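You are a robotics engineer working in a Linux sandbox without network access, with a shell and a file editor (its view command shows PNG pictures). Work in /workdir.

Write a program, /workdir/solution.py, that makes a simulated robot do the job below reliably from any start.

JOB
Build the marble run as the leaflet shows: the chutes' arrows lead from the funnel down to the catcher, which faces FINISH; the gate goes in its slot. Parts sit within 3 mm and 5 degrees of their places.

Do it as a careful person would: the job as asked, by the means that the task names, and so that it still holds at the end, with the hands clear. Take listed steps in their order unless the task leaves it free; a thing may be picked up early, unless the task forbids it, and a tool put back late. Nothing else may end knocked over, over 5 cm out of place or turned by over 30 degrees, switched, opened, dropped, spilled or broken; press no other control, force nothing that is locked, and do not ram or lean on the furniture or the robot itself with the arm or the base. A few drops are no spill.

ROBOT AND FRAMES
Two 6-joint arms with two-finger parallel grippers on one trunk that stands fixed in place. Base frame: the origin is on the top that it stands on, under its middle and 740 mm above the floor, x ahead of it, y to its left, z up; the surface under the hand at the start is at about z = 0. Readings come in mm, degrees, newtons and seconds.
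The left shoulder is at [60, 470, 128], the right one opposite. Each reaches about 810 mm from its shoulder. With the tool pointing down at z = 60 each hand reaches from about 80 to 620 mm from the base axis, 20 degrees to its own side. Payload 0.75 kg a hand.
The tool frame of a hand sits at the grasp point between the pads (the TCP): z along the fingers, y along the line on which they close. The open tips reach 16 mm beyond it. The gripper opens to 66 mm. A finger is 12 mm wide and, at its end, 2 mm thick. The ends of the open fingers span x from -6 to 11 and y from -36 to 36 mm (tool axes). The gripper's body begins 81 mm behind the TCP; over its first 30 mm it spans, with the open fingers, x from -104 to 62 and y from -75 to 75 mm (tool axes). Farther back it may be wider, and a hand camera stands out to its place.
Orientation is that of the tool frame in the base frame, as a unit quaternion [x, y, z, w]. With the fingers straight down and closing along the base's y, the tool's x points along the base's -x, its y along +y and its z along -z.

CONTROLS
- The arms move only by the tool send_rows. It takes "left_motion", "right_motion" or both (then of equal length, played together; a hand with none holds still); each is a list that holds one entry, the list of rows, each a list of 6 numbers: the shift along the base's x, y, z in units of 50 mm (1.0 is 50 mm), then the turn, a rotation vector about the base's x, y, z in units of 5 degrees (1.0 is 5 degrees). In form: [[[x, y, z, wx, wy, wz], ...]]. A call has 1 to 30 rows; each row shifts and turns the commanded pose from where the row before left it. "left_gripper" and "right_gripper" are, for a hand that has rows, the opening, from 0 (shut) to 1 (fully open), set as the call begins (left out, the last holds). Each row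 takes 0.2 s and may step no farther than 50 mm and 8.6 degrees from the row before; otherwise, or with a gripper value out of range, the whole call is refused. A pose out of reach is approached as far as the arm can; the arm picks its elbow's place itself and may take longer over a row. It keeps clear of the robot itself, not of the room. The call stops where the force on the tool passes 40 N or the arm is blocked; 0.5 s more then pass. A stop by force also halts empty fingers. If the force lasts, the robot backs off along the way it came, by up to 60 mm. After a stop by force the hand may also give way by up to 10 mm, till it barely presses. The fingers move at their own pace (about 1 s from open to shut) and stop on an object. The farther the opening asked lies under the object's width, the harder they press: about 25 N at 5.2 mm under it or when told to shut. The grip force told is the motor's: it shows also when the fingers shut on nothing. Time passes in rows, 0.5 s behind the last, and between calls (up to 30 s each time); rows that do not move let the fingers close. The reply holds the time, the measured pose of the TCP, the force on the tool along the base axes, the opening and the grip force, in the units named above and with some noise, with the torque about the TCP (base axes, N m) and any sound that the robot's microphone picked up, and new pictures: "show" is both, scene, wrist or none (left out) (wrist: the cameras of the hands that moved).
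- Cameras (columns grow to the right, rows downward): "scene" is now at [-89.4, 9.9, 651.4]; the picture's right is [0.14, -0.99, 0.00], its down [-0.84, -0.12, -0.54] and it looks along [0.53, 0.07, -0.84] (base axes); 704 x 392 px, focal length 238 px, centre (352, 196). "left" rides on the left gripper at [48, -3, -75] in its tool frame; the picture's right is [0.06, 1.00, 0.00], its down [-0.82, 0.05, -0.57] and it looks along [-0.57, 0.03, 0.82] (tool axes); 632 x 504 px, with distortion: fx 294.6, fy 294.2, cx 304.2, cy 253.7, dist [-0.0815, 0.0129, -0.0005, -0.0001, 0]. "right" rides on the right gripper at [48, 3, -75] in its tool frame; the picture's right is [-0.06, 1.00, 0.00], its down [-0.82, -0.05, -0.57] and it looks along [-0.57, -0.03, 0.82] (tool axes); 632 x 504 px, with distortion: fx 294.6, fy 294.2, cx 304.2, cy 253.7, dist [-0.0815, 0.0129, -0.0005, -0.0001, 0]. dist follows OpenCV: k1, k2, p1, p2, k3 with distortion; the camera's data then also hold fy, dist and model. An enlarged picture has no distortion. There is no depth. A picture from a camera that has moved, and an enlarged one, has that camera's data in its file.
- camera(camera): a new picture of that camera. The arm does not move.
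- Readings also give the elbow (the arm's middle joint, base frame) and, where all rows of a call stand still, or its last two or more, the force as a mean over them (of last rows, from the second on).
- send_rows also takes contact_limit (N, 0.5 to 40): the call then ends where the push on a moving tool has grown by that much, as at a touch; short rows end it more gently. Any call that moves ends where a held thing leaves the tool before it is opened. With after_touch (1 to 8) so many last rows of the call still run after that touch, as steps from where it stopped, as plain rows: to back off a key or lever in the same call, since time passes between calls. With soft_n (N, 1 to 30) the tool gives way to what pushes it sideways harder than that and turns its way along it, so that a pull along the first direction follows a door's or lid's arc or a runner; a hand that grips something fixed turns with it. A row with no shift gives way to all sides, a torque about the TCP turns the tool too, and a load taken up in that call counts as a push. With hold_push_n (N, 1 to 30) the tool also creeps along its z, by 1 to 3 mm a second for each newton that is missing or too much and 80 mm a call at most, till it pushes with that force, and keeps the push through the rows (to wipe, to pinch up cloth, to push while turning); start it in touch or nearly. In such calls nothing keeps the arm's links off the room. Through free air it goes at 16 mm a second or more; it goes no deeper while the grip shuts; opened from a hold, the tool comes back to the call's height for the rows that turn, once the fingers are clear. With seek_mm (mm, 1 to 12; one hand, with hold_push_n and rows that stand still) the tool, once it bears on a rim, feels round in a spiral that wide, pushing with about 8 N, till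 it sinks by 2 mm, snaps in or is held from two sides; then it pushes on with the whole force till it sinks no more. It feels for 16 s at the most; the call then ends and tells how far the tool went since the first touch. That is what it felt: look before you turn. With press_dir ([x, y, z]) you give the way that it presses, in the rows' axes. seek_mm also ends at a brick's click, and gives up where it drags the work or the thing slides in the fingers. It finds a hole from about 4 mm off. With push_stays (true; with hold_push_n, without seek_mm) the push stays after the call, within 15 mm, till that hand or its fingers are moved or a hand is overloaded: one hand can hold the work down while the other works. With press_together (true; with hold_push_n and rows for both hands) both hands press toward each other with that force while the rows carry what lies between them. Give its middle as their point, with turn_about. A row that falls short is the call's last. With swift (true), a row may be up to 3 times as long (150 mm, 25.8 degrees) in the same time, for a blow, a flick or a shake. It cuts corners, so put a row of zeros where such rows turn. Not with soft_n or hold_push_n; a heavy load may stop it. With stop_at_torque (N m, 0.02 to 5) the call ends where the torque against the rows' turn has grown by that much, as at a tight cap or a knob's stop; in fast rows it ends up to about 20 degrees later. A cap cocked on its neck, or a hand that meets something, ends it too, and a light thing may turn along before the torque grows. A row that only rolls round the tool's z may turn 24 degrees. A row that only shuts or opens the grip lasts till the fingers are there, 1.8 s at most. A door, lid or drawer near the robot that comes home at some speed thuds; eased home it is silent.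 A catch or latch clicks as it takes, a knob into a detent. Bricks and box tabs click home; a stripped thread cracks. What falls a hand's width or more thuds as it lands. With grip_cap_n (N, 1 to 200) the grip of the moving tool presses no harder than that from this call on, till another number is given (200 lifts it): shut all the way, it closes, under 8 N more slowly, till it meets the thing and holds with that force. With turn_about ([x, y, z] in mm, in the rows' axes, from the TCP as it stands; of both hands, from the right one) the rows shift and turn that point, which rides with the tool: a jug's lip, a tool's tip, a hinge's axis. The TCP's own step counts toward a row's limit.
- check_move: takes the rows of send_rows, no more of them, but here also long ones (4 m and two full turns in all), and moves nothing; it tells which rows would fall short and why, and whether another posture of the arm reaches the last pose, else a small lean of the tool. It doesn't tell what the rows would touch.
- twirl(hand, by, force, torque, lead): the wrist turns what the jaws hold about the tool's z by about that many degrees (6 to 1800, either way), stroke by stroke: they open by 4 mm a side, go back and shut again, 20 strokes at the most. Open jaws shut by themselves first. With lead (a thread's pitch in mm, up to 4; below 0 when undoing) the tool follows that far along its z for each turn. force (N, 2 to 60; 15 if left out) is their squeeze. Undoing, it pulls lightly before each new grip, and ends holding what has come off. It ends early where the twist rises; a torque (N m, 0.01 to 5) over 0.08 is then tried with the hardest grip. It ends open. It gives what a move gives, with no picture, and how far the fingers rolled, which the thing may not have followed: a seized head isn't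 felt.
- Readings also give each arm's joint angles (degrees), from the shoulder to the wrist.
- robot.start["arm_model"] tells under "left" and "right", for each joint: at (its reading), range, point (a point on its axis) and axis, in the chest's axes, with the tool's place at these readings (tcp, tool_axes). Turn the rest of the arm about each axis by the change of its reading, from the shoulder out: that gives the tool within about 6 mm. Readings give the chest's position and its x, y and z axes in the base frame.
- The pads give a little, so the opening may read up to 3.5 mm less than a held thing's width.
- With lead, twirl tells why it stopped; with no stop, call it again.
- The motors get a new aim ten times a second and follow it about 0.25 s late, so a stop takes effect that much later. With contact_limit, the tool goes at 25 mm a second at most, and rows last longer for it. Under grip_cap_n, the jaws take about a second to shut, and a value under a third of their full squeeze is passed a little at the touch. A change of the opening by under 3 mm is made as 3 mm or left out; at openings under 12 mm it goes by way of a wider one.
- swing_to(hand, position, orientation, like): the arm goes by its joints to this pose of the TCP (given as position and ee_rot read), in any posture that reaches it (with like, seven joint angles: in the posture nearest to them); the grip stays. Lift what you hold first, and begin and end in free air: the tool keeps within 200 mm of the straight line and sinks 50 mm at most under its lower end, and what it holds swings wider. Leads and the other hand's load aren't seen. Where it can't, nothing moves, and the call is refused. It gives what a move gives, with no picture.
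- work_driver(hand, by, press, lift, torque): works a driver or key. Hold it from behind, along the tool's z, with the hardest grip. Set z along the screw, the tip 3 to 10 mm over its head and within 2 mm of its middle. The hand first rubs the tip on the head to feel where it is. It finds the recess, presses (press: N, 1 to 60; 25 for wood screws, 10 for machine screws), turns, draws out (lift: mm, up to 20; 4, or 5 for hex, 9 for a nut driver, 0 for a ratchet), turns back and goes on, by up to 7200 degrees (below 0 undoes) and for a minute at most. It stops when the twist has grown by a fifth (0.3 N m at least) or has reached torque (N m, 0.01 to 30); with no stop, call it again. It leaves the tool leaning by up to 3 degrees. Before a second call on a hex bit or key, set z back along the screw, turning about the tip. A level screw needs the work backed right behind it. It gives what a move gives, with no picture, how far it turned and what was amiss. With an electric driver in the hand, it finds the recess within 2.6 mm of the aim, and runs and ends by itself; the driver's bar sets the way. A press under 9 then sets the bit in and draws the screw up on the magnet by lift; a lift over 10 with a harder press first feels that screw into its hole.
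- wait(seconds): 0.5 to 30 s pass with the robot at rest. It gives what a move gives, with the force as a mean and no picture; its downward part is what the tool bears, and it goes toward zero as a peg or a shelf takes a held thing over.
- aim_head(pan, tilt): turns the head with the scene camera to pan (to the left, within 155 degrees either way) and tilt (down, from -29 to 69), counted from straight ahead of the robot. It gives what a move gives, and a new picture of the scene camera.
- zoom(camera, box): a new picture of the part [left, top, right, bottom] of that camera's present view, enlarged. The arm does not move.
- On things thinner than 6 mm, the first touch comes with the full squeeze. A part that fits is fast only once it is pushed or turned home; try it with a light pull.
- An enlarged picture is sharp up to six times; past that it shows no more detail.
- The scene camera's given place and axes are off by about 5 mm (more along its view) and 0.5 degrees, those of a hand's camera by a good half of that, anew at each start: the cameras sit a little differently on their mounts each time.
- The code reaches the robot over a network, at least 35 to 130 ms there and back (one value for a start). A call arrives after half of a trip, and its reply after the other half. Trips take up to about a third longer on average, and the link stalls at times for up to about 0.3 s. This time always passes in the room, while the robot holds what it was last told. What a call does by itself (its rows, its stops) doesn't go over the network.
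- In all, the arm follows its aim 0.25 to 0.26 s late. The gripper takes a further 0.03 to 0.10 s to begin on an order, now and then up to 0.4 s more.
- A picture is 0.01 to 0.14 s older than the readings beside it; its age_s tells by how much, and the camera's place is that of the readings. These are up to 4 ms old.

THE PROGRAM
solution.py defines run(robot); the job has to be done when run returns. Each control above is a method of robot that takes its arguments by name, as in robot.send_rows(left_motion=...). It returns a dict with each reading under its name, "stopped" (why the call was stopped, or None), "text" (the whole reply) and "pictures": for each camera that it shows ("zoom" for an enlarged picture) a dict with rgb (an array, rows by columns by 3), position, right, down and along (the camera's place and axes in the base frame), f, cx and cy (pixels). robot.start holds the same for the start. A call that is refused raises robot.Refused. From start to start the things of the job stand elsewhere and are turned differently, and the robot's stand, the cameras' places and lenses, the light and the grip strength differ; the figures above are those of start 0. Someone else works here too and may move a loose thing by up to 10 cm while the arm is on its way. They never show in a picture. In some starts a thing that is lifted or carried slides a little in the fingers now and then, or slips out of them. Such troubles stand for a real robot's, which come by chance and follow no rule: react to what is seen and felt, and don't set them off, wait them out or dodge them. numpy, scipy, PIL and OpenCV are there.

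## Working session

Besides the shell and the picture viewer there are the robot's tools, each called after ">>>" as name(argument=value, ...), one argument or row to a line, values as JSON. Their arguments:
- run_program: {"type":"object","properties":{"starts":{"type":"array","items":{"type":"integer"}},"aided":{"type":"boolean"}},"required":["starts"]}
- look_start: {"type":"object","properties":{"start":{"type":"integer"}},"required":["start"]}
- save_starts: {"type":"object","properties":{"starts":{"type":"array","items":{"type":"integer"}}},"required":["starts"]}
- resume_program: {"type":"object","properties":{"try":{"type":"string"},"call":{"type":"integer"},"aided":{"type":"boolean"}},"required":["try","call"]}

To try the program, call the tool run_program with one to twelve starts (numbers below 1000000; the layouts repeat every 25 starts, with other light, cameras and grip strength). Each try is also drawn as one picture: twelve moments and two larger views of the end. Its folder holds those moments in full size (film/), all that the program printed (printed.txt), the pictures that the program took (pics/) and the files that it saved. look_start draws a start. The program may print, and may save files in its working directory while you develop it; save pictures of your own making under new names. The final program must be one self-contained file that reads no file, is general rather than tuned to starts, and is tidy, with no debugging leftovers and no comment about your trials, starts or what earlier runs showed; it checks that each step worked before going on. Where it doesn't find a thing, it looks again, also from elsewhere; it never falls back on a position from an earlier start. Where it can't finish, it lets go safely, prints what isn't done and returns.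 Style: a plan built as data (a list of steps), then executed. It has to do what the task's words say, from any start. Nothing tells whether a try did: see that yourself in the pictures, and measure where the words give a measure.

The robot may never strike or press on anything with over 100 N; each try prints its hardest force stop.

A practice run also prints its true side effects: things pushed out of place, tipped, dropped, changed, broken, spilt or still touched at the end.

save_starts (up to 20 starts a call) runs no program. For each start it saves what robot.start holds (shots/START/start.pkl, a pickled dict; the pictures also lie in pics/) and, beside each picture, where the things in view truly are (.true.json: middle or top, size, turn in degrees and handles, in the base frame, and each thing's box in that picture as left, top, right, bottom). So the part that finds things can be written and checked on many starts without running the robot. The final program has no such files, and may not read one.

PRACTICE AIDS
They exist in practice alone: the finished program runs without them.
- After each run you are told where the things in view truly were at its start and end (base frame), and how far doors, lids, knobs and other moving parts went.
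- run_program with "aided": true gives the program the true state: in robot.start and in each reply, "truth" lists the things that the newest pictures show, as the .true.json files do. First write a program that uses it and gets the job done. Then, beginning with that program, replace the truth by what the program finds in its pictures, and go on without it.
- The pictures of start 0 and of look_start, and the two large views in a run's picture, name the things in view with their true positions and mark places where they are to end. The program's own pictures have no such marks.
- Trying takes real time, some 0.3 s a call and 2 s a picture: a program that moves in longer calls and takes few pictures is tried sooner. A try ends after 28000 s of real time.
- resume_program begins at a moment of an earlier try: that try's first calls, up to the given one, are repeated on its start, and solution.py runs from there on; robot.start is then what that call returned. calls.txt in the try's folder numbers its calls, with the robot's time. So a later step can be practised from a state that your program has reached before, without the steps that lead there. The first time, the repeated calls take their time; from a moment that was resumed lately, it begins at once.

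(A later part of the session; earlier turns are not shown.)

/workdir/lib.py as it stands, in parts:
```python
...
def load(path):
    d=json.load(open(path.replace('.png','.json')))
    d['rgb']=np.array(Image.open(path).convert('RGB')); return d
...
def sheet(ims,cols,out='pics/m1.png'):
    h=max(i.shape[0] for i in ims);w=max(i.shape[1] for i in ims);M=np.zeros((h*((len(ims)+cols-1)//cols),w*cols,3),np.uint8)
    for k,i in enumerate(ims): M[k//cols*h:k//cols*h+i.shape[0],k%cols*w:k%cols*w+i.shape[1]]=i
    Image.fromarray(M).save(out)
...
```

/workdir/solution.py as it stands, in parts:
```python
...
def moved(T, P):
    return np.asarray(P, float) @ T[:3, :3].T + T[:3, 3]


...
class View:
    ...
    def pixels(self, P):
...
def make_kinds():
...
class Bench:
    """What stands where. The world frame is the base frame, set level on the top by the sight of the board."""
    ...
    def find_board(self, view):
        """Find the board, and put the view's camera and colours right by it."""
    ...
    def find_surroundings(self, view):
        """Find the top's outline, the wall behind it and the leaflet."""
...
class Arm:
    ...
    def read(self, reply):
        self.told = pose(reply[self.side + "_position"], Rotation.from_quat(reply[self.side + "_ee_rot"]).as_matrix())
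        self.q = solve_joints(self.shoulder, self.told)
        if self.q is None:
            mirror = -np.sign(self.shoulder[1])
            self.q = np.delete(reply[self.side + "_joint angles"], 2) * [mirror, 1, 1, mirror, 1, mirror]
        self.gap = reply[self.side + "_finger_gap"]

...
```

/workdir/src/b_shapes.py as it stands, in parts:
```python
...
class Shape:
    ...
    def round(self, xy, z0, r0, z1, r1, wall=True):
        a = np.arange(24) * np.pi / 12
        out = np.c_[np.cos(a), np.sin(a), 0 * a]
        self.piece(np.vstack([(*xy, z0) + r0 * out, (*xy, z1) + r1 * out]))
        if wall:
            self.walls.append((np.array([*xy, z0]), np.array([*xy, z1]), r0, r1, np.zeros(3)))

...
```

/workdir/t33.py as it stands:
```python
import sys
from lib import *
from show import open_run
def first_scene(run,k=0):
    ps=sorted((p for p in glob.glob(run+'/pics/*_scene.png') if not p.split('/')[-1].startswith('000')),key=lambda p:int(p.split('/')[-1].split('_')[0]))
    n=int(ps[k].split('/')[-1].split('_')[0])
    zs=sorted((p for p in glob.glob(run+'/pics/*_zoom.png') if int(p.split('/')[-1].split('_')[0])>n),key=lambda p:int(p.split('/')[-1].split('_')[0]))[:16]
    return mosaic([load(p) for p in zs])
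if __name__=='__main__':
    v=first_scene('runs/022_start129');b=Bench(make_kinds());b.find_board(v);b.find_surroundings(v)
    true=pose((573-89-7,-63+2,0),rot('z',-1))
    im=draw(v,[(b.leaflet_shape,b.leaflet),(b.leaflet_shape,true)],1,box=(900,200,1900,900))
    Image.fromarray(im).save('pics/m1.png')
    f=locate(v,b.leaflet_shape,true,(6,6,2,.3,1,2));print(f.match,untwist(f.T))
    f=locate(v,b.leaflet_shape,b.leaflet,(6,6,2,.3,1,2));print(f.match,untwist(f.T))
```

>>> run_program(
  starts=[521,506,513,519,504,510],
)

```text
start 521: the program ran to its end; ended at 624 s after 245 calls; force stops 0; side effects: none; picture: runs/040_start521/film.png
truly, at the start (base frame, mm): tower column middle [280.0, -226.0, 20.0], turned -171.0 degrees; tower column middle [448.0, -236.0, 20.0], turned -63.0 degrees; tower column middle [85.0, -337.0, 20.0], turned 128.0 degrees; tower column middle [200.0, 140.0, 20.0], turned 82.0 degrees; tower column middle [130.0, -40.0, 20.0], turned -142.0 degrees; marble chute middle [329.0, 178.0, 20.0], turned -110.0 degrees; marble chute middle [360.0, -289.0, 20.0], turned 99.0 degrees; marble chute middle [548.0, 233.0, 20.0], turned 150.0 degrees; marble chute middle [499.0, -379.0, 20.0], turned 36.0 degrees; marble catcher middle [110.0, 205.0, 20.0], turned 170.0 degrees; start funnel middle [227.0, 345.0, 16.0], turned 100.0 degrees; start gate middle [181.0, -234.0, 7.0], turned -111.0 degrees; marble run board middle [335.0, -70.0, 16.0], turned -90.0 degrees; marble run leaflet middle [629.0, -70.0, 133.0], turned -90.0 degrees; gate rest middle [355.0, -495.0, 8.0], turned -90.0 degrees
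truly, at the end (base frame, mm): tower column middle [305.0, -135.0, 43.0], turned 113.0 degrees; tower column middle [305.0, -135.0, 75.0], turned 98.0 degrees; tower column middle [305.0, -5.0, 107.0], turned 97.0 degrees; tower column middle [418.0, -70.0, 139.0], turned 67.0 degrees; marble chute middle [361.0, -37.0, 75.0], turned 150.0 degrees; marble chute middle [362.0, -103.0, 107.0], turned 30.0 degrees; marble chute middle [305.0, -70.0, 139.0], turned -90.0 degrees; marble chute middle [362.0, -38.0, 171.0], turned 150.0 degrees; marble catcher middle [288.0, -5.0, 43.0], turned -180.0 degrees; start funnel middle [418.0, -70.0, 199.0], turned -125.0 degrees; start gate middle [362.0, -38.0, 181.0], turned -30.0 degrees; long spacer middle [275.0, 660.0, 17.0], turned -90.0 degrees; medium spacer middle [275.0, 600.0, 12.0], turned -90.0 degrees; short spacer middle [275.0, 720.0, 6.0], turned -90.0 degrees; medium spacer middle [335.0, 660.0, 12.0], turned -90.0 degrees; short spacer middle [335.0, 600.0, 6.0], turned -90.0 degrees
The marble run is built.

start 506: the program ran to its end; ended at 643 s after 248 calls; force stops 0; side effects: none; picture: runs/040_start506/film.png
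truly, at the start (base frame, mm): tower column middle [364.0, -241.0, 20.0], turned 40.0 degrees; tower column middle [204.0, -187.0, 20.0], turned -75.0 degrees; tower column middle [263.0, -449.0, 20.0], turned 85.0 degrees; tower column middle [292.0, -137.0, 20.0], turned -20.0 degrees; tower column middle [96.0, 191.0, 20.0], turned 133.0 degrees; marble chute middle [322.0, 289.0, 20.0], turned 179.0 degrees; marble chute middle [149.0, -288.0, 20.0], turned 24.0 degrees; marble chute middle [381.0, 438.0, 20.0], turned -96.0 degrees; marble chute middle [404.0, -500.0, 20.0], turned -155.0 degrees; marble catcher middle [235.0, 459.0, 20.0], turned -119.0 degrees; start funnel middle [541.0, 449.0, 16.0], turned 78.0 degrees; start gate middle [503.0, -193.0, 7.0], turned 178.0 degrees; marble run board middle [335.0, 30.0, 16.0], turned -90.0 degrees; gate rest middle [355.0, -395.0, 8.0], turned -90.0 degrees; marble run leaflet middle [587.0, 168.0, 133.0], turned -86.0 degrees
truly, at the end (base frame, mm): tower column middle [305.0, -35.0, 43.0], turned 55.0 degrees; tower column middle [418.0, 30.0, 139.0], turned 120.0 degrees; tower column middle [418.0, 30.0, 43.0], turned -82.0 degrees; tower column middle [306.0, -35.0, 75.0], turned -20.0 degrees; tower column middle [305.0, 95.0, 107.0], turned 163.0 degrees; marble chute middle [361.0, 63.0, 75.0], turned 150.0 degrees; marble chute middle [362.0, -2.0, 107.0], turned 30.0 degrees; marble chute middle [306.0, 30.0, 139.0], turned -90.0 degrees; marble chute middle [362.0, 63.0, 171.0], turned 150.0 degrees; marble catcher middle [288.0, 95.0, 43.0], turned 180.0 degrees; start funnel middle [418.0, 31.0, 199.0], turned 126.0 degrees; start gate middle [362.0, 63.0, 181.0], turned -30.0 degrees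; medium spacer middle [275.0, 700.0, 12.0], turned -90.0 degrees; long spacer middle [275.0, 760.0, 17.0], turned -90.0 degrees; thumb nut middle [305.0, 635.0, 7.0], turned -90.0 degrees; short spacer middle [335.0, 700.0, 6.0], turned -90.0 degrees
The marble run is built.

start 513: the program ran to its end; ended at 577 s after 219 calls; force stops 0; side effects: none; picture: runs/040_start513/film.png
truly, at the start (base frame, mm): tower column middle [87.0, -183.0, 20.0], turned -88.0 degrees; tower column middle [-41.0, -388.0, 20.0], turned 157.0 degrees; tower column middle [88.0, -258.0, 20.0], turned -126.0 degrees; tower column middle [371.0, 233.0, 20.0], turned -140.0 degrees; tower column middle [-89.0, 160.0, 20.0], turned 108.0 degrees; marble chute middle [118.0, 220.0, 20.0], turned -113.0 degrees; marble chute middle [187.0, -296.0, 20.0], turned 94.0 degrees; marble chute middle [280.0, 205.0, 20.0], turned -88.0 degrees; marble chute middle [340.0, -377.0, 20.0], turned -31.0 degrees; marble catcher middle [136.0, 349.0, 20.0], turned -174.0 degrees; start funnel middle [310.0, 444.0, 16.0], turned -31.0 degrees; start gate middle [261.0, -225.0, 7.0], turned -15.0 degrees; gate rest middle [205.0, -445.0, 8.0], turned -90.0 degrees; marble run leaflet middle [454.0, -74.0, 133.0], turned -82.0 degrees; marble run board middle [185.0, -20.0, 16.0], turned -90.0 degrees
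truly, at the end (base frame, mm): tower column middle [156.0, -85.0, 75.0], turned -103.0 degrees; tower column middle [268.0, -19.0, 139.0], turned 48.0 degrees; tower column middle [155.0, -85.0, 43.0], turned -126.0 degrees; tower column middle [268.0, -20.0, 43.0], turned -172.0 degrees; tower column middle [155.0, 45.0, 107.0], turned 152.0 degrees; marble chute middle [212.0, 13.0, 75.0], turned 150.0 degrees; marble chute middle [212.0, -52.0, 107.0], turned 30.0 degrees; marble chute middle [156.0, -20.0, 139.0], turned -90.0 degrees; marble chute middle [212.0, 13.0, 171.0], turned 150.0 degrees; marble catcher middle [138.0, 45.0, 43.0], turned 180.0 degrees; start funnel middle [268.0, -19.0, 199.0], turned 59.0 degrees; start gate middle [212.0, 13.0, 181.0], turned 150.0 degrees; long spacer middle [125.0, 710.0, 17.0], turned -90.0 degrees; medium spacer middle [125.0, 650.0, 12.0], turned -90.0 degrees; medium spacer middle [185.0, 710.0, 12.0], turned -90.0 degrees; short spacer middle [185.0, 650.0, 6.0], turned -90.0 degrees
The marble run is built.

start 519: the program ran to its end; ended at 624 s after 241 calls; force stops 0; side effects: none; picture: runs/040_start519/film.png
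truly, at the start (base frame, mm): tower column middle [87.0, -138.0, 20.0], turned 96.0 degrees; tower column middle [116.0, -244.0, 20.0], turned 121.0 degrees; tower column middle [420.0, -362.0, 20.0], turned 167.0 degrees; tower column middle [365.0, 485.0, 20.0], turned 99.0 degrees; tower column middle [245.0, 208.0, 20.0], turned -27.0 degrees; marble chute middle [306.0, 359.0, 20.0], turned -32.0 degrees; marble chute middle [312.0, -273.0, 20.0], turned 114.0 degrees; marble chute middle [436.0, 308.0, 20.0], turned -86.0 degrees; marble chute middle [425.0, -197.0, 20.0], turned -96.0 degrees; marble catcher middle [363.0, 238.0, 20.0], turned -66.0 degrees; start funnel middle [140.0, 117.0, 16.0], turned 51.0 degrees; start gate middle [495.0, -120.0, 7.0], turned 54.0 degrees; marble run board middle [335.0, 30.0, 16.0], turned -90.0 degrees; marble run leaflet middle [629.0, 30.0, 133.0], turned -90.0 degrees; gate rest middle [355.0, -395.0, 8.0], turned -90.0 degrees
truly, at the end (base frame, mm): tower column middle [305.0, -35.0, 75.0], turned 65.0 degrees; tower column middle [305.0, -35.0, 43.0], turned 106.0 degrees; tower column middle [305.0, 95.0, 107.0], turned 39.0 degrees; tower column middle [418.0, 31.0, 139.0], turned -41.0 degrees; marble chute middle [361.0, 63.0, 75.0], turned 150.0 degrees; marble chute middle [361.0, -2.0, 107.0], turned 30.0 degrees; marble chute middle [305.0, 30.0, 139.0], turned -90.0 degrees; marble chute middle [361.0, 63.0, 171.0], turned 150.0 degrees; marble catcher middle [288.0, 95.0, 43.0], turned -180.0 degrees; start funnel middle [417.0, 31.0, 199.0], turned -144.0 degrees; start gate middle [361.0, 63.0, 181.0], turned -30.0 degrees; medium spacer middle [275.0, 700.0, 12.0], turned -90.0 degrees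; long spacer middle [275.0, 760.0, 17.0], turned -90.0 degrees; thumb nut middle [305.0, 635.0, 7.0], turned -90.0 degrees; short spacer middle [335.0, 700.0, 6.0], turned -90.0 degrees; medium spacer middle [335.0, 760.0, 12.0], turned -90.0 degrees
The marble run is built.

start 504: the program ran to its end; ended at 698 s after 287 calls; force stops 0; side effects: none; picture: runs/040_start504/film.png
truly, at the start (base frame, mm): tower column middle [420.0, -474.0, 20.0], turned -111.0 degrees; tower column middle [277.0, -245.0, 20.0], turned 168.0 degrees; tower column middle [206.0, -332.0, 20.0], turned 6.0 degrees; tower column middle [242.0, 394.0, 20.0], turned -43.0 degrees; tower column middle [144.0, -11.0, 20.0], turned 75.0 degrees; marble chute middle [349.0, 167.0, 20.0], turned -90.0 degrees; marble chute middle [196.0, -477.0, 20.0], turned 94.0 degrees; marble chute middle [533.0, 279.0, 20.0], turned 53.0 degrees; marble chute middle [402.0, -331.0, 20.0], turned 76.0 degrees; marble catcher middle [198.0, 211.0, 20.0], turned -11.0 degrees; start funnel middle [405.0, 370.0, 16.0], turned -77.0 degrees; start gate middle [638.0, -347.0, 7.0], turned 91.0 degrees; marble run board middle [335.0, -70.0, 16.0], turned -90.0 degrees; gate rest middle [355.0, -495.0, 8.0], turned -90.0 degrees; marble run leaflet middle [573.0, -63.0, 133.0], turned -91.0 degrees
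truly, at the end (base frame, mm): tower column middle [305.0, -135.0, 75.0], turned -65.0 degrees; tower column middle [418.0, -70.0, 43.0], turned 168.0 degrees; tower column middle [305.0, -135.0, 43.0], turned 7.0 degrees; tower column middle [305.0, -5.0, 107.0], turned -87.0 degrees; tower column middle [417.0, -70.0, 139.0], turned -68.0 degrees; marble chute middle [361.0, -37.0, 75.0], turned 150.0 degrees; marble chute middle [361.0, -102.0, 107.0], turned 30.0 degrees; marble chute middle [305.0, -70.0, 139.0], turned -90.0 degrees; marble chute middle [361.0, -38.0, 171.0], turned 150.0 degrees; marble catcher middle [288.0, -5.0, 43.0], turned -180.0 degrees; start funnel middle [417.0, -70.0, 199.0], turned 43.0 degrees; start gate middle [360.0, -37.0, 181.0], turned -30.0 degrees; long spacer middle [275.0, 660.0, 17.0], turned -90.0 degrees; medium spacer middle [275.0, 600.0, 12.0], turned -90.0 degrees; short spacer middle [275.0, 720.0, 6.0], turned -90.0 degrees; medium spacer middle [335.0, 660.0, 12.0], turned -90.0 degrees
The marble run is built.

start 510: the program ran to its end; ended at 647 s after 256 calls; force stops 0; side effects: none; picture: runs/040_start510/film.png
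truly, at the start (base frame, mm): tower column middle [284.0, -152.0, 20.0], turned -28.0 degrees; tower column middle [494.0, -387.0, 20.0], turned 114.0 degrees; tower column middle [305.0, -233.0, 20.0], turned 84.0 degrees; tower column middle [362.0, 433.0, 20.0], turned 34.0 degrees; tower column middle [224.0, 427.0, 20.0], turned -155.0 degrees; marble chute middle [139.0, 198.0, 20.0], turned -84.0 degrees; marble chute middle [414.0, -217.0, 20.0], turned 83.0 degrees; marble chute middle [275.0, 296.0, 20.0], turned -108.0 degrees; marble chute middle [244.0, -334.0, 20.0], turned 177.0 degrees; marble catcher middle [568.0, 401.0, 20.0], turned -55.0 degrees; start funnel middle [399.0, 511.0, 16.0], turned 21.0 degrees; start gate middle [78.0, -104.0, 7.0], turned 112.0 degrees; marble run board middle [335.0, 30.0, 16.0], turned -90.0 degrees; marble run leaflet middle [582.0, 40.0, 133.0], turned -92.0 degrees; gate rest middle [355.0, -395.0, 8.0], turned -90.0 degrees
truly, at the end (base frame, mm): tower column middle [305.0, -35.0, 43.0], turned -28.0 degrees; tower column middle [306.0, -35.0, 75.0], turned 158.0 degrees; tower column middle [418.0, 30.0, 43.0], turned -52.0 degrees; tower column middle [306.0, 95.0, 107.0], turned -9.0 degrees; tower column middle [419.0, 31.0, 139.0], turned -49.0 degrees; marble chute middle [362.0, 63.0, 75.0], turned 150.0 degrees; marble chute middle [362.0, -2.0, 107.0], turned 30.0 degrees; marble chute middle [306.0, 30.0, 139.0], turned -90.0 degrees; marble chute middle [362.0, 63.0, 171.0], turned 150.0 degrees; marble catcher middle [288.0, 95.0, 43.0], turned -180.0 degrees; start funnel middle [419.0, 31.0, 199.0], turned -174.0 degrees; start gate middle [362.0, 63.0, 181.0], turned -30.0 degrees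; medium spacer middle [275.0, 700.0, 12.0], turned -90.0 degrees; long spacer middle [275.0, 760.0, 17.0], turned -90.0 degrees; thumb nut middle [305.0, 635.0, 7.0], turned -90.0 degrees; short spacer middle [335.0, 700.0, 6.0], turned -90.0 degrees
The marble run is built.
```

```bash
cd /workdir && mkdir -p bak/src_7 && cp src/*.py bak/src_7/ && cp solution.py bak/solution_7.py && python3 - <<'E'
exec(open('lib.py').read())
from t33 import first_scene
K=make_kinds();ims=[]
for run in ('runs/040_start513','runs/040_start504'):
    v=first_scene(run,0);b=Bench(K);b.find_board(v);b.find_surroundings(v)
    uv=v.pixels(moved(b.leaflet,np.array([(134,210,265),(134,-210,265),(0,-210,2),(0,210,2)],float)))
    H=cv2.getPerspectiveTransform(uv.astype(np.float32),np.float32([[0,0],[640,0],[640,450],[0,450]]))
    ims.append(cv2.warpPerspective(v.rgb,H,(640,450),flags=cv2.INTER_CUBIC))
sheet(ims,2)
E
```

```text
(no output)
```

View /workdir/pics/m1.png

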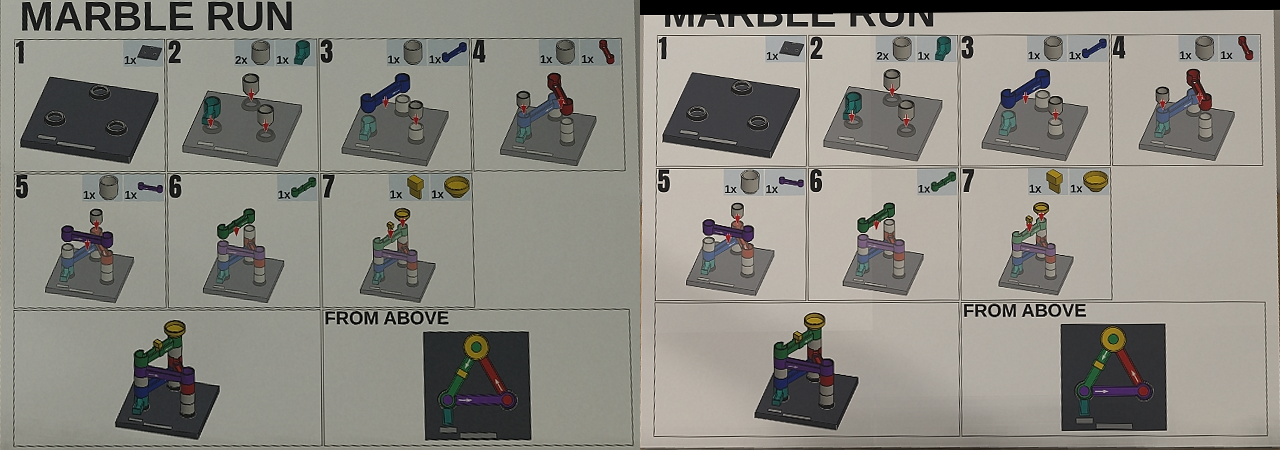

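>>> run_program(
  starts=[7500,7507,7522,7515,7518,7501],
)

```text
start 7500: the program ran to its end; ended at 670 s after 261 calls; force stops 0; side effects: none; picture: runs/041_start7500/film.png
truly, at the start (base frame, mm): tower column middle [65.0, -96.0, 20.0], turned -37.0 degrees; tower column middle [355.0, -367.0, 20.0], turned -68.0 degrees; tower column middle [453.0, -132.0, 20.0], turned 96.0 degrees; tower column middle [249.0, 216.0, 20.0], turned 168.0 degrees; tower column middle [54.0, 186.0, 20.0], turned -160.0 degrees; marble chute middle [509.0, 296.0, 20.0], turned -178.0 degrees; marble chute middle [370.0, -233.0, 20.0], turned -101.0 degrees; marble chute middle [589.0, 427.0, 20.0], turned 83.0 degrees; marble chute middle [533.0, -359.0, 20.0], turned -102.0 degrees; marble catcher middle [273.0, 313.0, 20.0], turned 65.0 degrees; start funnel middle [216.0, 481.0, 16.0], turned -163.0 degrees; start gate middle [471.0, -371.0, 7.0], turned 110.0 degrees; marble run board middle [335.0, 30.0, 16.0], turned -90.0 degrees; marble run leaflet middle [592.0, -5.0, 133.0], turned -89.0 degrees; gate rest middle [451.0, -339.0, 8.0], turned -120.0 degrees; crank handle middle [385.0, 625.0, 13.0], turned -90.0 degrees
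truly, at the end (base frame, mm): tower column middle [306.0, -35.0, 75.0], turned 24.0 degrees; tower column middle [306.0, -35.0, 43.0], turned -52.0 degrees; tower column middle [418.0, 30.0, 139.0], turned -70.0 degrees; tower column middle [418.0, 30.0, 43.0], turned 169.0 degrees; tower column middle [306.0, 95.0, 107.0], turned -116.0 degrees; marble chute middle [361.0, 63.0, 75.0], turned 150.0 degrees; marble chute middle [362.0, -3.0, 107.0], turned 30.0 degrees; marble chute middle [306.0, 30.0, 139.0], turned -90.0 degrees; marble chute middle [362.0, 62.0, 171.0], turned 150.0 degrees; marble catcher middle [288.0, 95.0, 43.0], turned 180.0 degrees; start funnel middle [418.0, 29.0, 199.0], turned -87.0 degrees; start gate middle [361.0, 62.0, 181.0], turned 150.0 degrees; medium spacer middle [275.0, 700.0, 12.0], turned -90.0 degrees; long spacer middle [275.0, 760.0, 17.0], turned -90.0 degrees; thumb nut middle [305.0, 635.0, 7.0], turned -90.0 degrees; short spacer middle [335.0, 700.0, 6.0], turned -90.0 degrees
The marble run is built.

start 7507: the program ran to its end; ended at 1283 s after 494 calls; force stops 10, the hardest at 42 N; side effects: none; picture: runs/041_start7507/film.png
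truly, at the start (base frame, mm): tower column middle [188.0, -333.0, 20.0], turned 131.0 degrees; tower column middle [124.0, -583.0, 20.0], turned -169.0 degrees; tower column middle [344.0, -523.0, 20.0], turned -14.0 degrees; tower column middle [543.0, 107.0, 20.0], turned -78.0 degrees; tower column middle [429.0, 228.0, 20.0], turned -168.0 degrees; marble chute middle [179.0, 189.0, 20.0], turned -122.0 degrees; marble chute middle [377.0, -377.0, 20.0], turned 161.0 degrees; marble chute middle [356.0, 119.0, 20.0], turned -153.0 degrees; marble chute middle [487.0, -541.0, 20.0], turned 70.0 degrees; marble catcher middle [106.0, -41.0, 20.0], turned -42.0 degrees; start funnel middle [437.0, 5.0, 16.0], turned 31.0 degrees; start gate middle [247.0, -422.0, 7.0], turned -27.0 degrees; crank handle middle [385.0, 425.0, 13.0], turned -90.0 degrees; output pointer middle [415.0, 493.0, 5.0], turned -90.0 degrees; short spacer middle [335.0, 500.0, 6.0], turned -90.0 degrees; thumb nut middle [305.0, 435.0, 7.0], turned -90.0 degrees
truly, at the end (base frame, mm): tower column middle [305.0, -235.0, 43.0], turned 100.0 degrees; tower column middle [124.0, -583.0, 20.0], turned -169.0 degrees; tower column middle [305.0, -105.0, 107.0], turned -124.0 degrees; tower column middle [305.0, -234.0, 75.0], turned 116.0 degrees; marble chute middle [361.0, -138.0, 75.0], turned 150.0 degrees; marble chute middle [361.0, -202.0, 107.0], turned 30.0 degrees; marble chute middle [305.0, -169.0, 139.0], turned -90.0 degrees; marble chute middle [487.0, -541.0, 20.0], turned 70.0 degrees; marble catcher middle [288.0, -105.0, 43.0], turned -180.0 degrees; start funnel middle [437.0, 5.0, 16.0], turned 31.0 degrees; start gate middle [247.0, -422.0, 7.0], turned -27.0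 degrees; short spacer middle [275.0, 620.0, 6.0], turned -90.0 degrees; long spacer middle [275.0, 560.0, 17.0], turned -90.0 degrees; gate rest middle [355.0, -595.0, 8.0], turned -90.0 degrees; thumb nut middle [335.0, 620.0, 7.0], turned -90.0 degrees; medium spacer middle [275.0, 500.0, 12.0], turned -90.0 degrees
Trouble: the left arm was stopped: stopped in row 30 (left hand): the force on the tool passed its limit at 40 N (the readings are from after the stop); the commanded pose is now the measured one
Trouble: the column is not where it was
Trouble: the column is not where it was
Trouble: the column is not where it was
Trouble: the column is not where it was
Trouble: the column is not where it was
Trouble: the left arm was stopped: stopped in row 17 (left hand): the force on the tool passed its limit at 40 N (the readings are from after the stop); the commanded pose is now the measured one
Trouble: the left arm was stopped: stopped in row 15 (left hand): the force on the tool passed its limit at 40 N (the readings are from after the stop); the commanded pose is now the measured one
Trouble: the left arm was stopped: stopped in row 24 (left hand): the force on the tool passed its limit at 40 N (the readings are from after the stop); the commanded pose is now the measured one
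Trouble: the left arm was stopped: stopped in row 25 (left hand): the force on the tool passed its limit at 40 N (the readings are from after the stop); the commanded pose is now the measured one
Trouble: the left arm was stopped: stopped in row 12 (left hand): the force on the tool passed its limit at 40 N (the readings are from after the stop); the commanded pose is now the measured one
Trouble: the left arm was stopped: stopped in row 15 (left hand): the force on the tool passed its limit at 42 N (the readings are from after the stop); the commanded pose is now the measured one
Trouble: the left arm was stopped: stopped in row 23 (left hand): the force on the tool passed its limit at 40 N (the readings are from after the stop); the commanded pose is now the measured one
Trouble: the left arm was stopped: stopped in row 20 (left hand): the force on the tool passed its limit at 40 N (the readings are from after the stop); the commanded pose is now the measured one
Trouble: the left arm was stopped: stopped in row 25 (left hand): the force on the tool passed its limit at 40 N (the readings are from after the stop); the commanded pose is now the measured one
Not done: column on C, storey 3
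Not done: green chute on C to A, storey 4
Not done: gate on C to A, storey 4
Not done: funnel on C, storey 5

start 7522: the program ran to its end; ended at 653 s after 248 calls; force stops 0; side effects: none; picture: runs/041_start7522/film.png
truly, at the start (base frame, mm): tower column middle [107.0, -162.0, 20.0], turned -81.0 degrees; tower column middle [334.0, -449.0, 20.0], turned 119.0 degrees; tower column middle [478.0, -370.0, 20.0], turned 118.0 degrees; tower column middle [220.0, 196.0, 20.0], turned 134.0 degrees; tower column middle [194.0, 60.0, 20.0], turned -101.0 degrees; marble chute middle [406.0, 342.0, 20.0], turned 176.0 degrees; marble chute middle [404.0, -349.0, 20.0], turned 85.0 degrees; marble chute middle [361.0, 226.0, 20.0], turned -11.0 degrees; marble chute middle [201.0, -329.0, 20.0], turned 7.0 degrees; marble catcher middle [210.0, 314.0, 20.0], turned 3.0 degrees; start funnel middle [386.0, 130.0, 16.0], turned -47.0 degrees; start gate middle [222.0, -442.0, 7.0], turned 33.0 degrees; marble run board middle [335.0, -120.0, 16.0], turned -90.0 degrees; marble run leaflet middle [629.0, -120.0, 133.0], turned -90.0 degrees; crank handle middle [385.0, 475.0, 13.0], turned -90.0 degrees
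truly, at the end (base frame, mm): tower column middle [418.0, -119.0, 139.0], turned -110.0 degrees; tower column middle [305.0, -185.0, 75.0], turned 166.0 degrees; tower column middle [305.0, -185.0, 43.0], turned -180.0 degrees; tower column middle [418.0, -120.0, 43.0], turned -76.0 degrees; tower column middle [305.0, -55.0, 107.0], turned -116.0 degrees; marble chute middle [361.0, -87.0, 75.0], turned 150.0 degrees; marble chute middle [362.0, -152.0, 107.0], turned 30.0 degrees; marble chute middle [305.0, -120.0, 139.0], turned -90.0 degrees; marble chute middle [362.0, -87.0, 171.0], turned 150.0 degrees; marble catcher middle [288.0, -55.0, 43.0], turned -180.0 degrees; start funnel middle [419.0, -119.0, 199.0], turned -6.0 degrees; start gate middle [362.0, -87.0, 181.0], turned -30.0 degrees; long spacer middle [275.0, 610.0, 17.0], turned -90.0 degrees; short spacer middle [275.0, 670.0, 6.0], turned -90.0 degrees; medium spacer middle [275.0, 550.0, 12.0], turned -90.0 degrees; medium spacer middle [335.0, 610.0, 12.0], turned -90.0 degrees
The marble run is built.

start 7515: the program ran to its end; ended at 637 s after 247 calls; force stops 0; side effects: none; picture: runs/041_start7515/film.png
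truly, at the start (base frame, mm): tower column middle [133.0, 33.0, 20.0], turned 171.0 degrees; tower column middle [209.0, -287.0, 20.0], turned -117.0 degrees; tower column middle [230.0, 430.0, 20.0], turned 48.0 degrees; tower column middle [272.0, 161.0, 20.0], turned 128.0 degrees; marble chute middle [386.0, 259.0, 20.0], turned 14.0 degrees; marble chute middle [222.0, -203.0, 20.0], turned 178.0 degrees; marble chute middle [540.0, 422.0, 20.0], turned -42.0 degrees; marble chute middle [434.0, -250.0, 20.0], turned 84.0 degrees; marble catcher middle [151.0, 288.0, 20.0], turned -128.0 degrees; start funnel middle [406.0, 145.0, 16.0], turned -174.0 degrees; start gate middle [276.0, -272.0, 7.0], turned -173.0 degrees; marble run board middle [335.0, -20.0, 16.0], turned -90.0 degrees; marble run leaflet middle [612.0, -54.0, 133.0], turned -95.0 degrees; crank handle middle [385.0, 575.0, 13.0], turned -90.0 degrees; thumb nut middle [305.0, 585.0, 7.0], turned -90.0 degrees; output pointer middle [415.0, 643.0, 5.0], turned -90.0 degrees
truly, at the end (base frame, mm): tower column middle [417.0, -20.0, 139.0], turned 51.0 degrees; tower column middle [305.0, -85.0, 75.0], turned 0.0 degrees; tower column middle [305.0, -85.0, 43.0], turned -102.0 degrees; tower column middle [305.0, 45.0, 107.0], turned 112.0 degrees; marble chute middle [361.0, 13.0, 75.0], turned 150.0 degrees; marble chute middle [361.0, -52.0, 107.0], turned 30.0 degrees; marble chute middle [305.0, -20.0, 139.0], turned -90.0 degrees; marble chute middle [361.0, 12.0, 171.0], turned 150.0 degrees; marble catcher middle [288.0, 45.0, 43.0], turned -180.0 degrees; start funnel middle [417.0, -21.0, 199.0], turned -128.0 degrees; start gate middle [360.0, 12.0, 181.0], turned -30.0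 degrees; long spacer middle [275.0, 710.0, 17.0], turned -90.0 degrees; medium spacer middle [275.0, 650.0, 12.0], turned -90.0 degrees; short spacer middle [275.0, 770.0, 6.0], turned -90.0 degrees; thumb nut middle [305.0, 585.0, 7.0], turned -90.0 degrees; medium spacer middle [335.0, 710.0, 12.0], turned -90.0 degrees
The marble run is built.

start 7518: the program ran to its end; ended at 867 s after 400 calls; force stops 0; side effects: none; picture: runs/041_start7518/film.png
truly, at the start (base frame, mm): tower column middle [485.0, 2.0, 20.0], turned -94.0 degrees; tower column middle [134.0, -286.0, 20.0], turned -83.0 degrees; tower column middle [490.0, -56.0, 20.0], turned 87.0 degrees; tower column middle [155.0, 197.0, 20.0], turned -76.0 degrees; tower column middle [381.0, 220.0, 20.0], turned 82.0 degrees; marble chute middle [247.0, 301.0, 20.0], turned -86.0 degrees; marble chute middle [533.0, -293.0, 20.0], turned -74.0 degrees; marble chute middle [456.0, 319.0, 20.0], turned 79.0 degrees; marble chute middle [377.0, -200.0, 20.0], turned 125.0 degrees; marble catcher middle [347.0, 424.0, 20.0], turned -79.0 degrees; start funnel middle [477.0, 473.0, 16.0], turned -91.0 degrees; start gate middle [257.0, -412.0, 7.0], turned -60.0 degrees; marble run board middle [335.0, 30.0, 16.0], turned -90.0 degrees; marble run leaflet middle [632.0, 34.0, 133.0], turned -90.0 degrees; gate rest middle [355.0, -395.0, 8.0], turned -90.0 degrees
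truly, at the end (base frame, mm): tower column middle [305.0, -35.0, 43.0], turned -125.0 degrees; tower column middle [305.0, -35.0, 75.0], turned -83.0 degrees; tower column middle [417.0, 30.0, 139.0], turned 115.0 degrees; tower column middle [305.0, 95.0, 107.0], turned -60.0 degrees; tower column middle [418.0, 30.0, 43.0], turned 65.0 degrees; marble chute middle [361.0, 63.0, 75.0], turned 150.0 degrees; marble chute middle [361.0, -2.0, 107.0], turned 30.0 degrees; marble chute middle [305.0, 30.0, 139.0], turned -90.0 degrees; marble chute middle [361.0, 62.0, 171.0], turned 150.0 degrees; marble catcher middle [288.0, 95.0, 43.0], turned -180.0 degrees; start funnel middle [417.0, 29.0, 199.0], turned 70.0 degrees; start gate middle [360.0, 62.0, 181.0], turned -30.0 degrees; medium spacer middle [275.0, 700.0, 12.0], turned -90.0 degrees; long spacer middle [275.0, 760.0, 17.0], turned -90.0 degrees; thumb nut middle [305.0, 635.0, 7.0], turned -90.0 degrees; short spacer middle [335.0, 700.0, 6.0], turned -90.0 degrees
Trouble: the left arm was stopped: stopped in row 6 (left hand): the held thing left the tool; the commanded pose is now the measured one
Trouble: the gate is not where it was
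Trouble: the gate does not go in
The marble run is built.

start 7501: the program ran to its end; ended at 568 s after 223 calls; force stops 0; side effects: none; picture: runs/041_start7501/film.png
truly, at the start (base frame, mm): tower column middle [166.0, -375.0, 20.0], turned 64.0 degrees; tower column middle [476.0, -562.0, 20.0], turned -34.0 degrees; tower column middle [400.0, -542.0, 20.0], turned 163.0 degrees; tower column middle [441.0, -84.0, 20.0], turned -44.0 degrees; tower column middle [105.0, -201.0, 20.0], turned -97.0 degrees; marble chute middle [359.0, 173.0, 20.0], turned 81.0 degrees; marble chute middle [308.0, -432.0, 20.0], turned 81.0 degrees; marble chute middle [378.0, 12.0, 20.0], turned 6.0 degrees; marble chute middle [386.0, -393.0, 20.0], turned 82.0 degrees; marble catcher middle [168.0, 15.0, 20.0], turned 95.0 degrees; start funnel middle [256.0, 188.0, 16.0], turned -159.0 degrees; start gate middle [231.0, -437.0, 7.0], turned -143.0 degrees; marble run board middle [285.0, -170.0, 16.0], turned -90.0 degrees; gate rest middle [305.0, -595.0, 8.0], turned -90.0 degrees; marble run leaflet middle [582.0, -182.0, 133.0], turned -90.0 degrees
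truly, at the end (base frame, mm): tower column middle [255.0, -235.0, 43.0], turned 64.0 degrees; tower column middle [255.0, -234.0, 75.0], turned 41.0 degrees; tower column middle [368.0, -170.0, 43.0], turned -136.0 degrees; tower column middle [255.0, -105.0, 107.0], turned -28.0 degrees; tower column middle [367.0, -169.0, 139.0], turned -140.0 degrees; marble chute middle [311.0, -137.0, 75.0], turned 150.0 degrees; marble chute middle [311.0, -202.0, 107.0], turned 30.0 degrees; marble chute middle [255.0, -169.0, 139.0], turned -90.0 degrees; marble chute middle [311.0, -137.0, 171.0], turned 150.0 degrees; marble catcher middle [238.0, -105.0, 43.0], turned -180.0 degrees; start funnel middle [367.0, -169.0, 199.0], turned -68.0 degrees; start gate middle [310.0, -137.0, 181.0], turned 150.0 degrees; short spacer middle [225.0, 620.0, 6.0], turned -90.0 degrees; long spacer middle [225.0, 560.0, 17.0], turned -90.0 degrees; thumb nut middle [285.0, 620.0, 7.0], turned -90.0 degrees; gate rest middle [305.0, -595.0, 8.0], turned -90.0 degrees
The marble run is built.
```

View /workdir/runs/041_start7507/film.png

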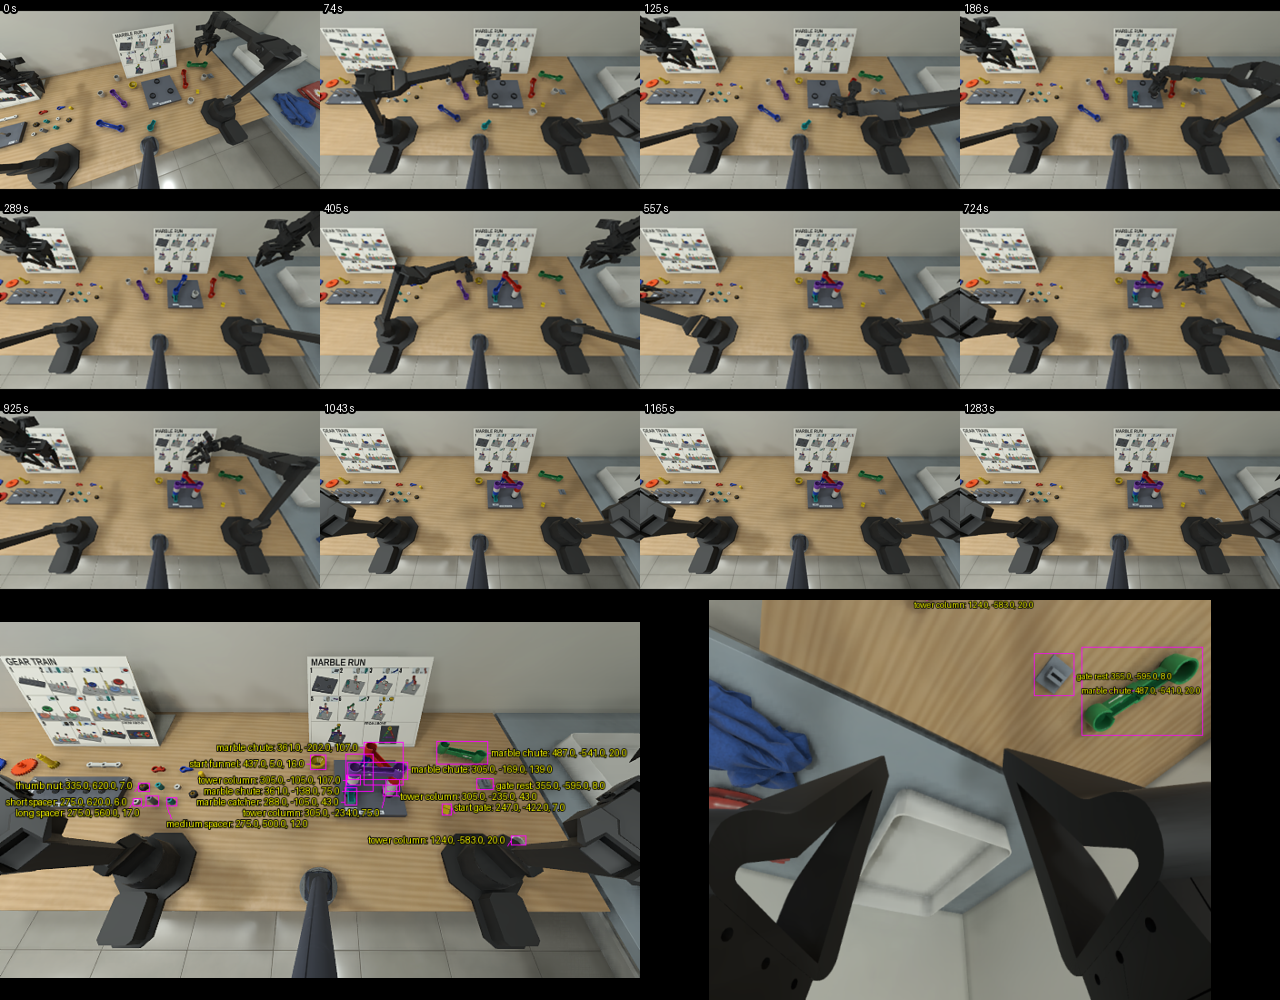

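```bash
cd /workdir && python3 - <<'E'
import re
L=[l.split() for l in open('runs/041_start7507/calls.txt')]
print([ (l[0],l[1]) for l in L if l[3]=='aim_head'])
print([' '.join(l)[:60] for l in L if len(l)>4][:12])
E
```

```text
[('5', '12.4'), ('179', '520.0'), ('199', '573.0'), ('220', '623.0'), ('246', '687.1'), ('274', '776.3'), ('301', '869.0'), ('331', '962.6'), ('352', '1003.0'), ('372', '1043.4'), ('392', '1082.5'), ('413', '1123.5'), ('434', '1164.7'), ('454', '1202.9'), ('475', '1245.3')]
[]
```

```bash
cd /workdir && python3 - <<'E'
import json,glob,numpy as np
ps=sorted(glob.glob('runs/041_start7507/pics/*.json'),key=lambda p:int(p.split('/')[-1].split('_')[0]))
print(list(json.load(open(ps[-1])).keys()))
out=[]
for p in ps:
    n=p.split('/')[-1][:-5]
    if 'zoom' in n or int(n.split('_')[0])<225: continue
    j=json.load(open(p));out.append(n+('' if 'scene' in n else str(np.round(j['position']).astype(int).tolist()).replace(' ','')))
print(' '.join(out))
E
sed -n '170,180p;328,333p;348,353p' runs/041_start7507/calls.txt | awk '{printf "%s:%s:%s ", $1,$2,substr($4,1,4)}'
```

```text
['position', 'right', 'down', 'along', 'f', 'cx', 'cy', 'fy', 'dist', 'model', 'age_s']
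229_left[235,950,97] 233_scene 250_left[265,815,240] 251_left[325,866,116] 255_scene 272_left[157,667,180] 273_right[352,-331,214] 276_right[517,-179,262] 282_scene 299_right[386,-279,251] 300_right[210,-378,206] 303_left[274,42,200] 306_right[549,-235,153] 312_scene 329_right[405,-308,214] 330_right[242,-366,219] 331_right[462,-186,266] 335_left[-1,153,78] 341_scene 359_left[-61,213,247] 361_right[322,-227,293] 362_right[466,-270,184] 366_left[446,950,93] 367_left[459,939,116] 368_left[449,928,73] 372_scene 389_left[526,936,181] 390_left[516,944,134] 393_scene 410_left[537,851,121] 413_scene 430_left[530,919,187] 433_scene 450_left[524,939,178] 451_left[515,946,135] 454_scene 471_left[457,938,113] 472_left[452,926,79] 475_scene 492_left[540,848,119] 495_scene 512_left[527,936,180] 513_left[519,949,143] 516_scene 533_left[530,921,190]
170:476.2:send 171:477.6:send 172:479.5:send 173:488.6:send 174:495.3:send 175:509.0:send 176:510.7:send 177:515.8:send 178:518.9:send 179:520.0:aim_ 180:520.0:zoom 328:953.7:send 329:958.5:send 330:961.5:send 331:962.6:aim_ 332:962.6:zoom 333:962.7:zoom 348:991.3:send 349:995.0:send 350:996.8:send 351:1002.0:send 352:1003.0:aim_ 353:1003.1:zoom 
```

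```bash
cd /workdir && python3 - <<'E'
import numpy as np, cv2
from PIL import Image
ims=[]
for n in (229,250,272,366,368,390):
    im=cv2.resize(np.array(Image.open(f'runs/041_start7507/pics/{n}_left.png').convert('RGB')),None,fx=.6,fy=.6,interpolation=cv2.INTER_AREA)
    cv2.putText(im,str(n),(5,18),0,.6,(255,255,255),2); ims.append(im)
Image.fromarray(np.vstack([np.hstack(ims[:3]),np.hstack(ims[3:])])).save('pics/m1.png')
E
cat t33.py | head -12 | cut -c1-220
```

```text
import sys
from lib import *
from show import open_run
def first_scene(run,k=0):
    ps=sorted((p for p in glob.glob(run+'/pics/*_scene.png') if not p.split('/')[-1].startswith('000')),key=lambda p:int(p.split('/')[-1].split('_')[0]))
    n=int(ps[k].split('/')[-1].split('_')[0])
    zs=sorted((p for p in glob.glob(run+'/pics/*_zoom.png') if int(p.split('/')[-1].split('_')[0])>n),key=lambda p:int(p.split('/')[-1].split('_')[0]))[:16]
    return mosaic([load(p) for p in zs])
if __name__=='__main__':
    v=first_scene('runs/022_start129');b=Bench(make_kinds());b.find_board(v);b.find_surroundings(v)
    true=pose((573-89-7,-63+2,0),rot('z',-1))
    im=draw(v,[(b.leaflet_shape,b.leaflet),(b.leaflet_shape,true)],1,box=(900,200,1900,900))
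```

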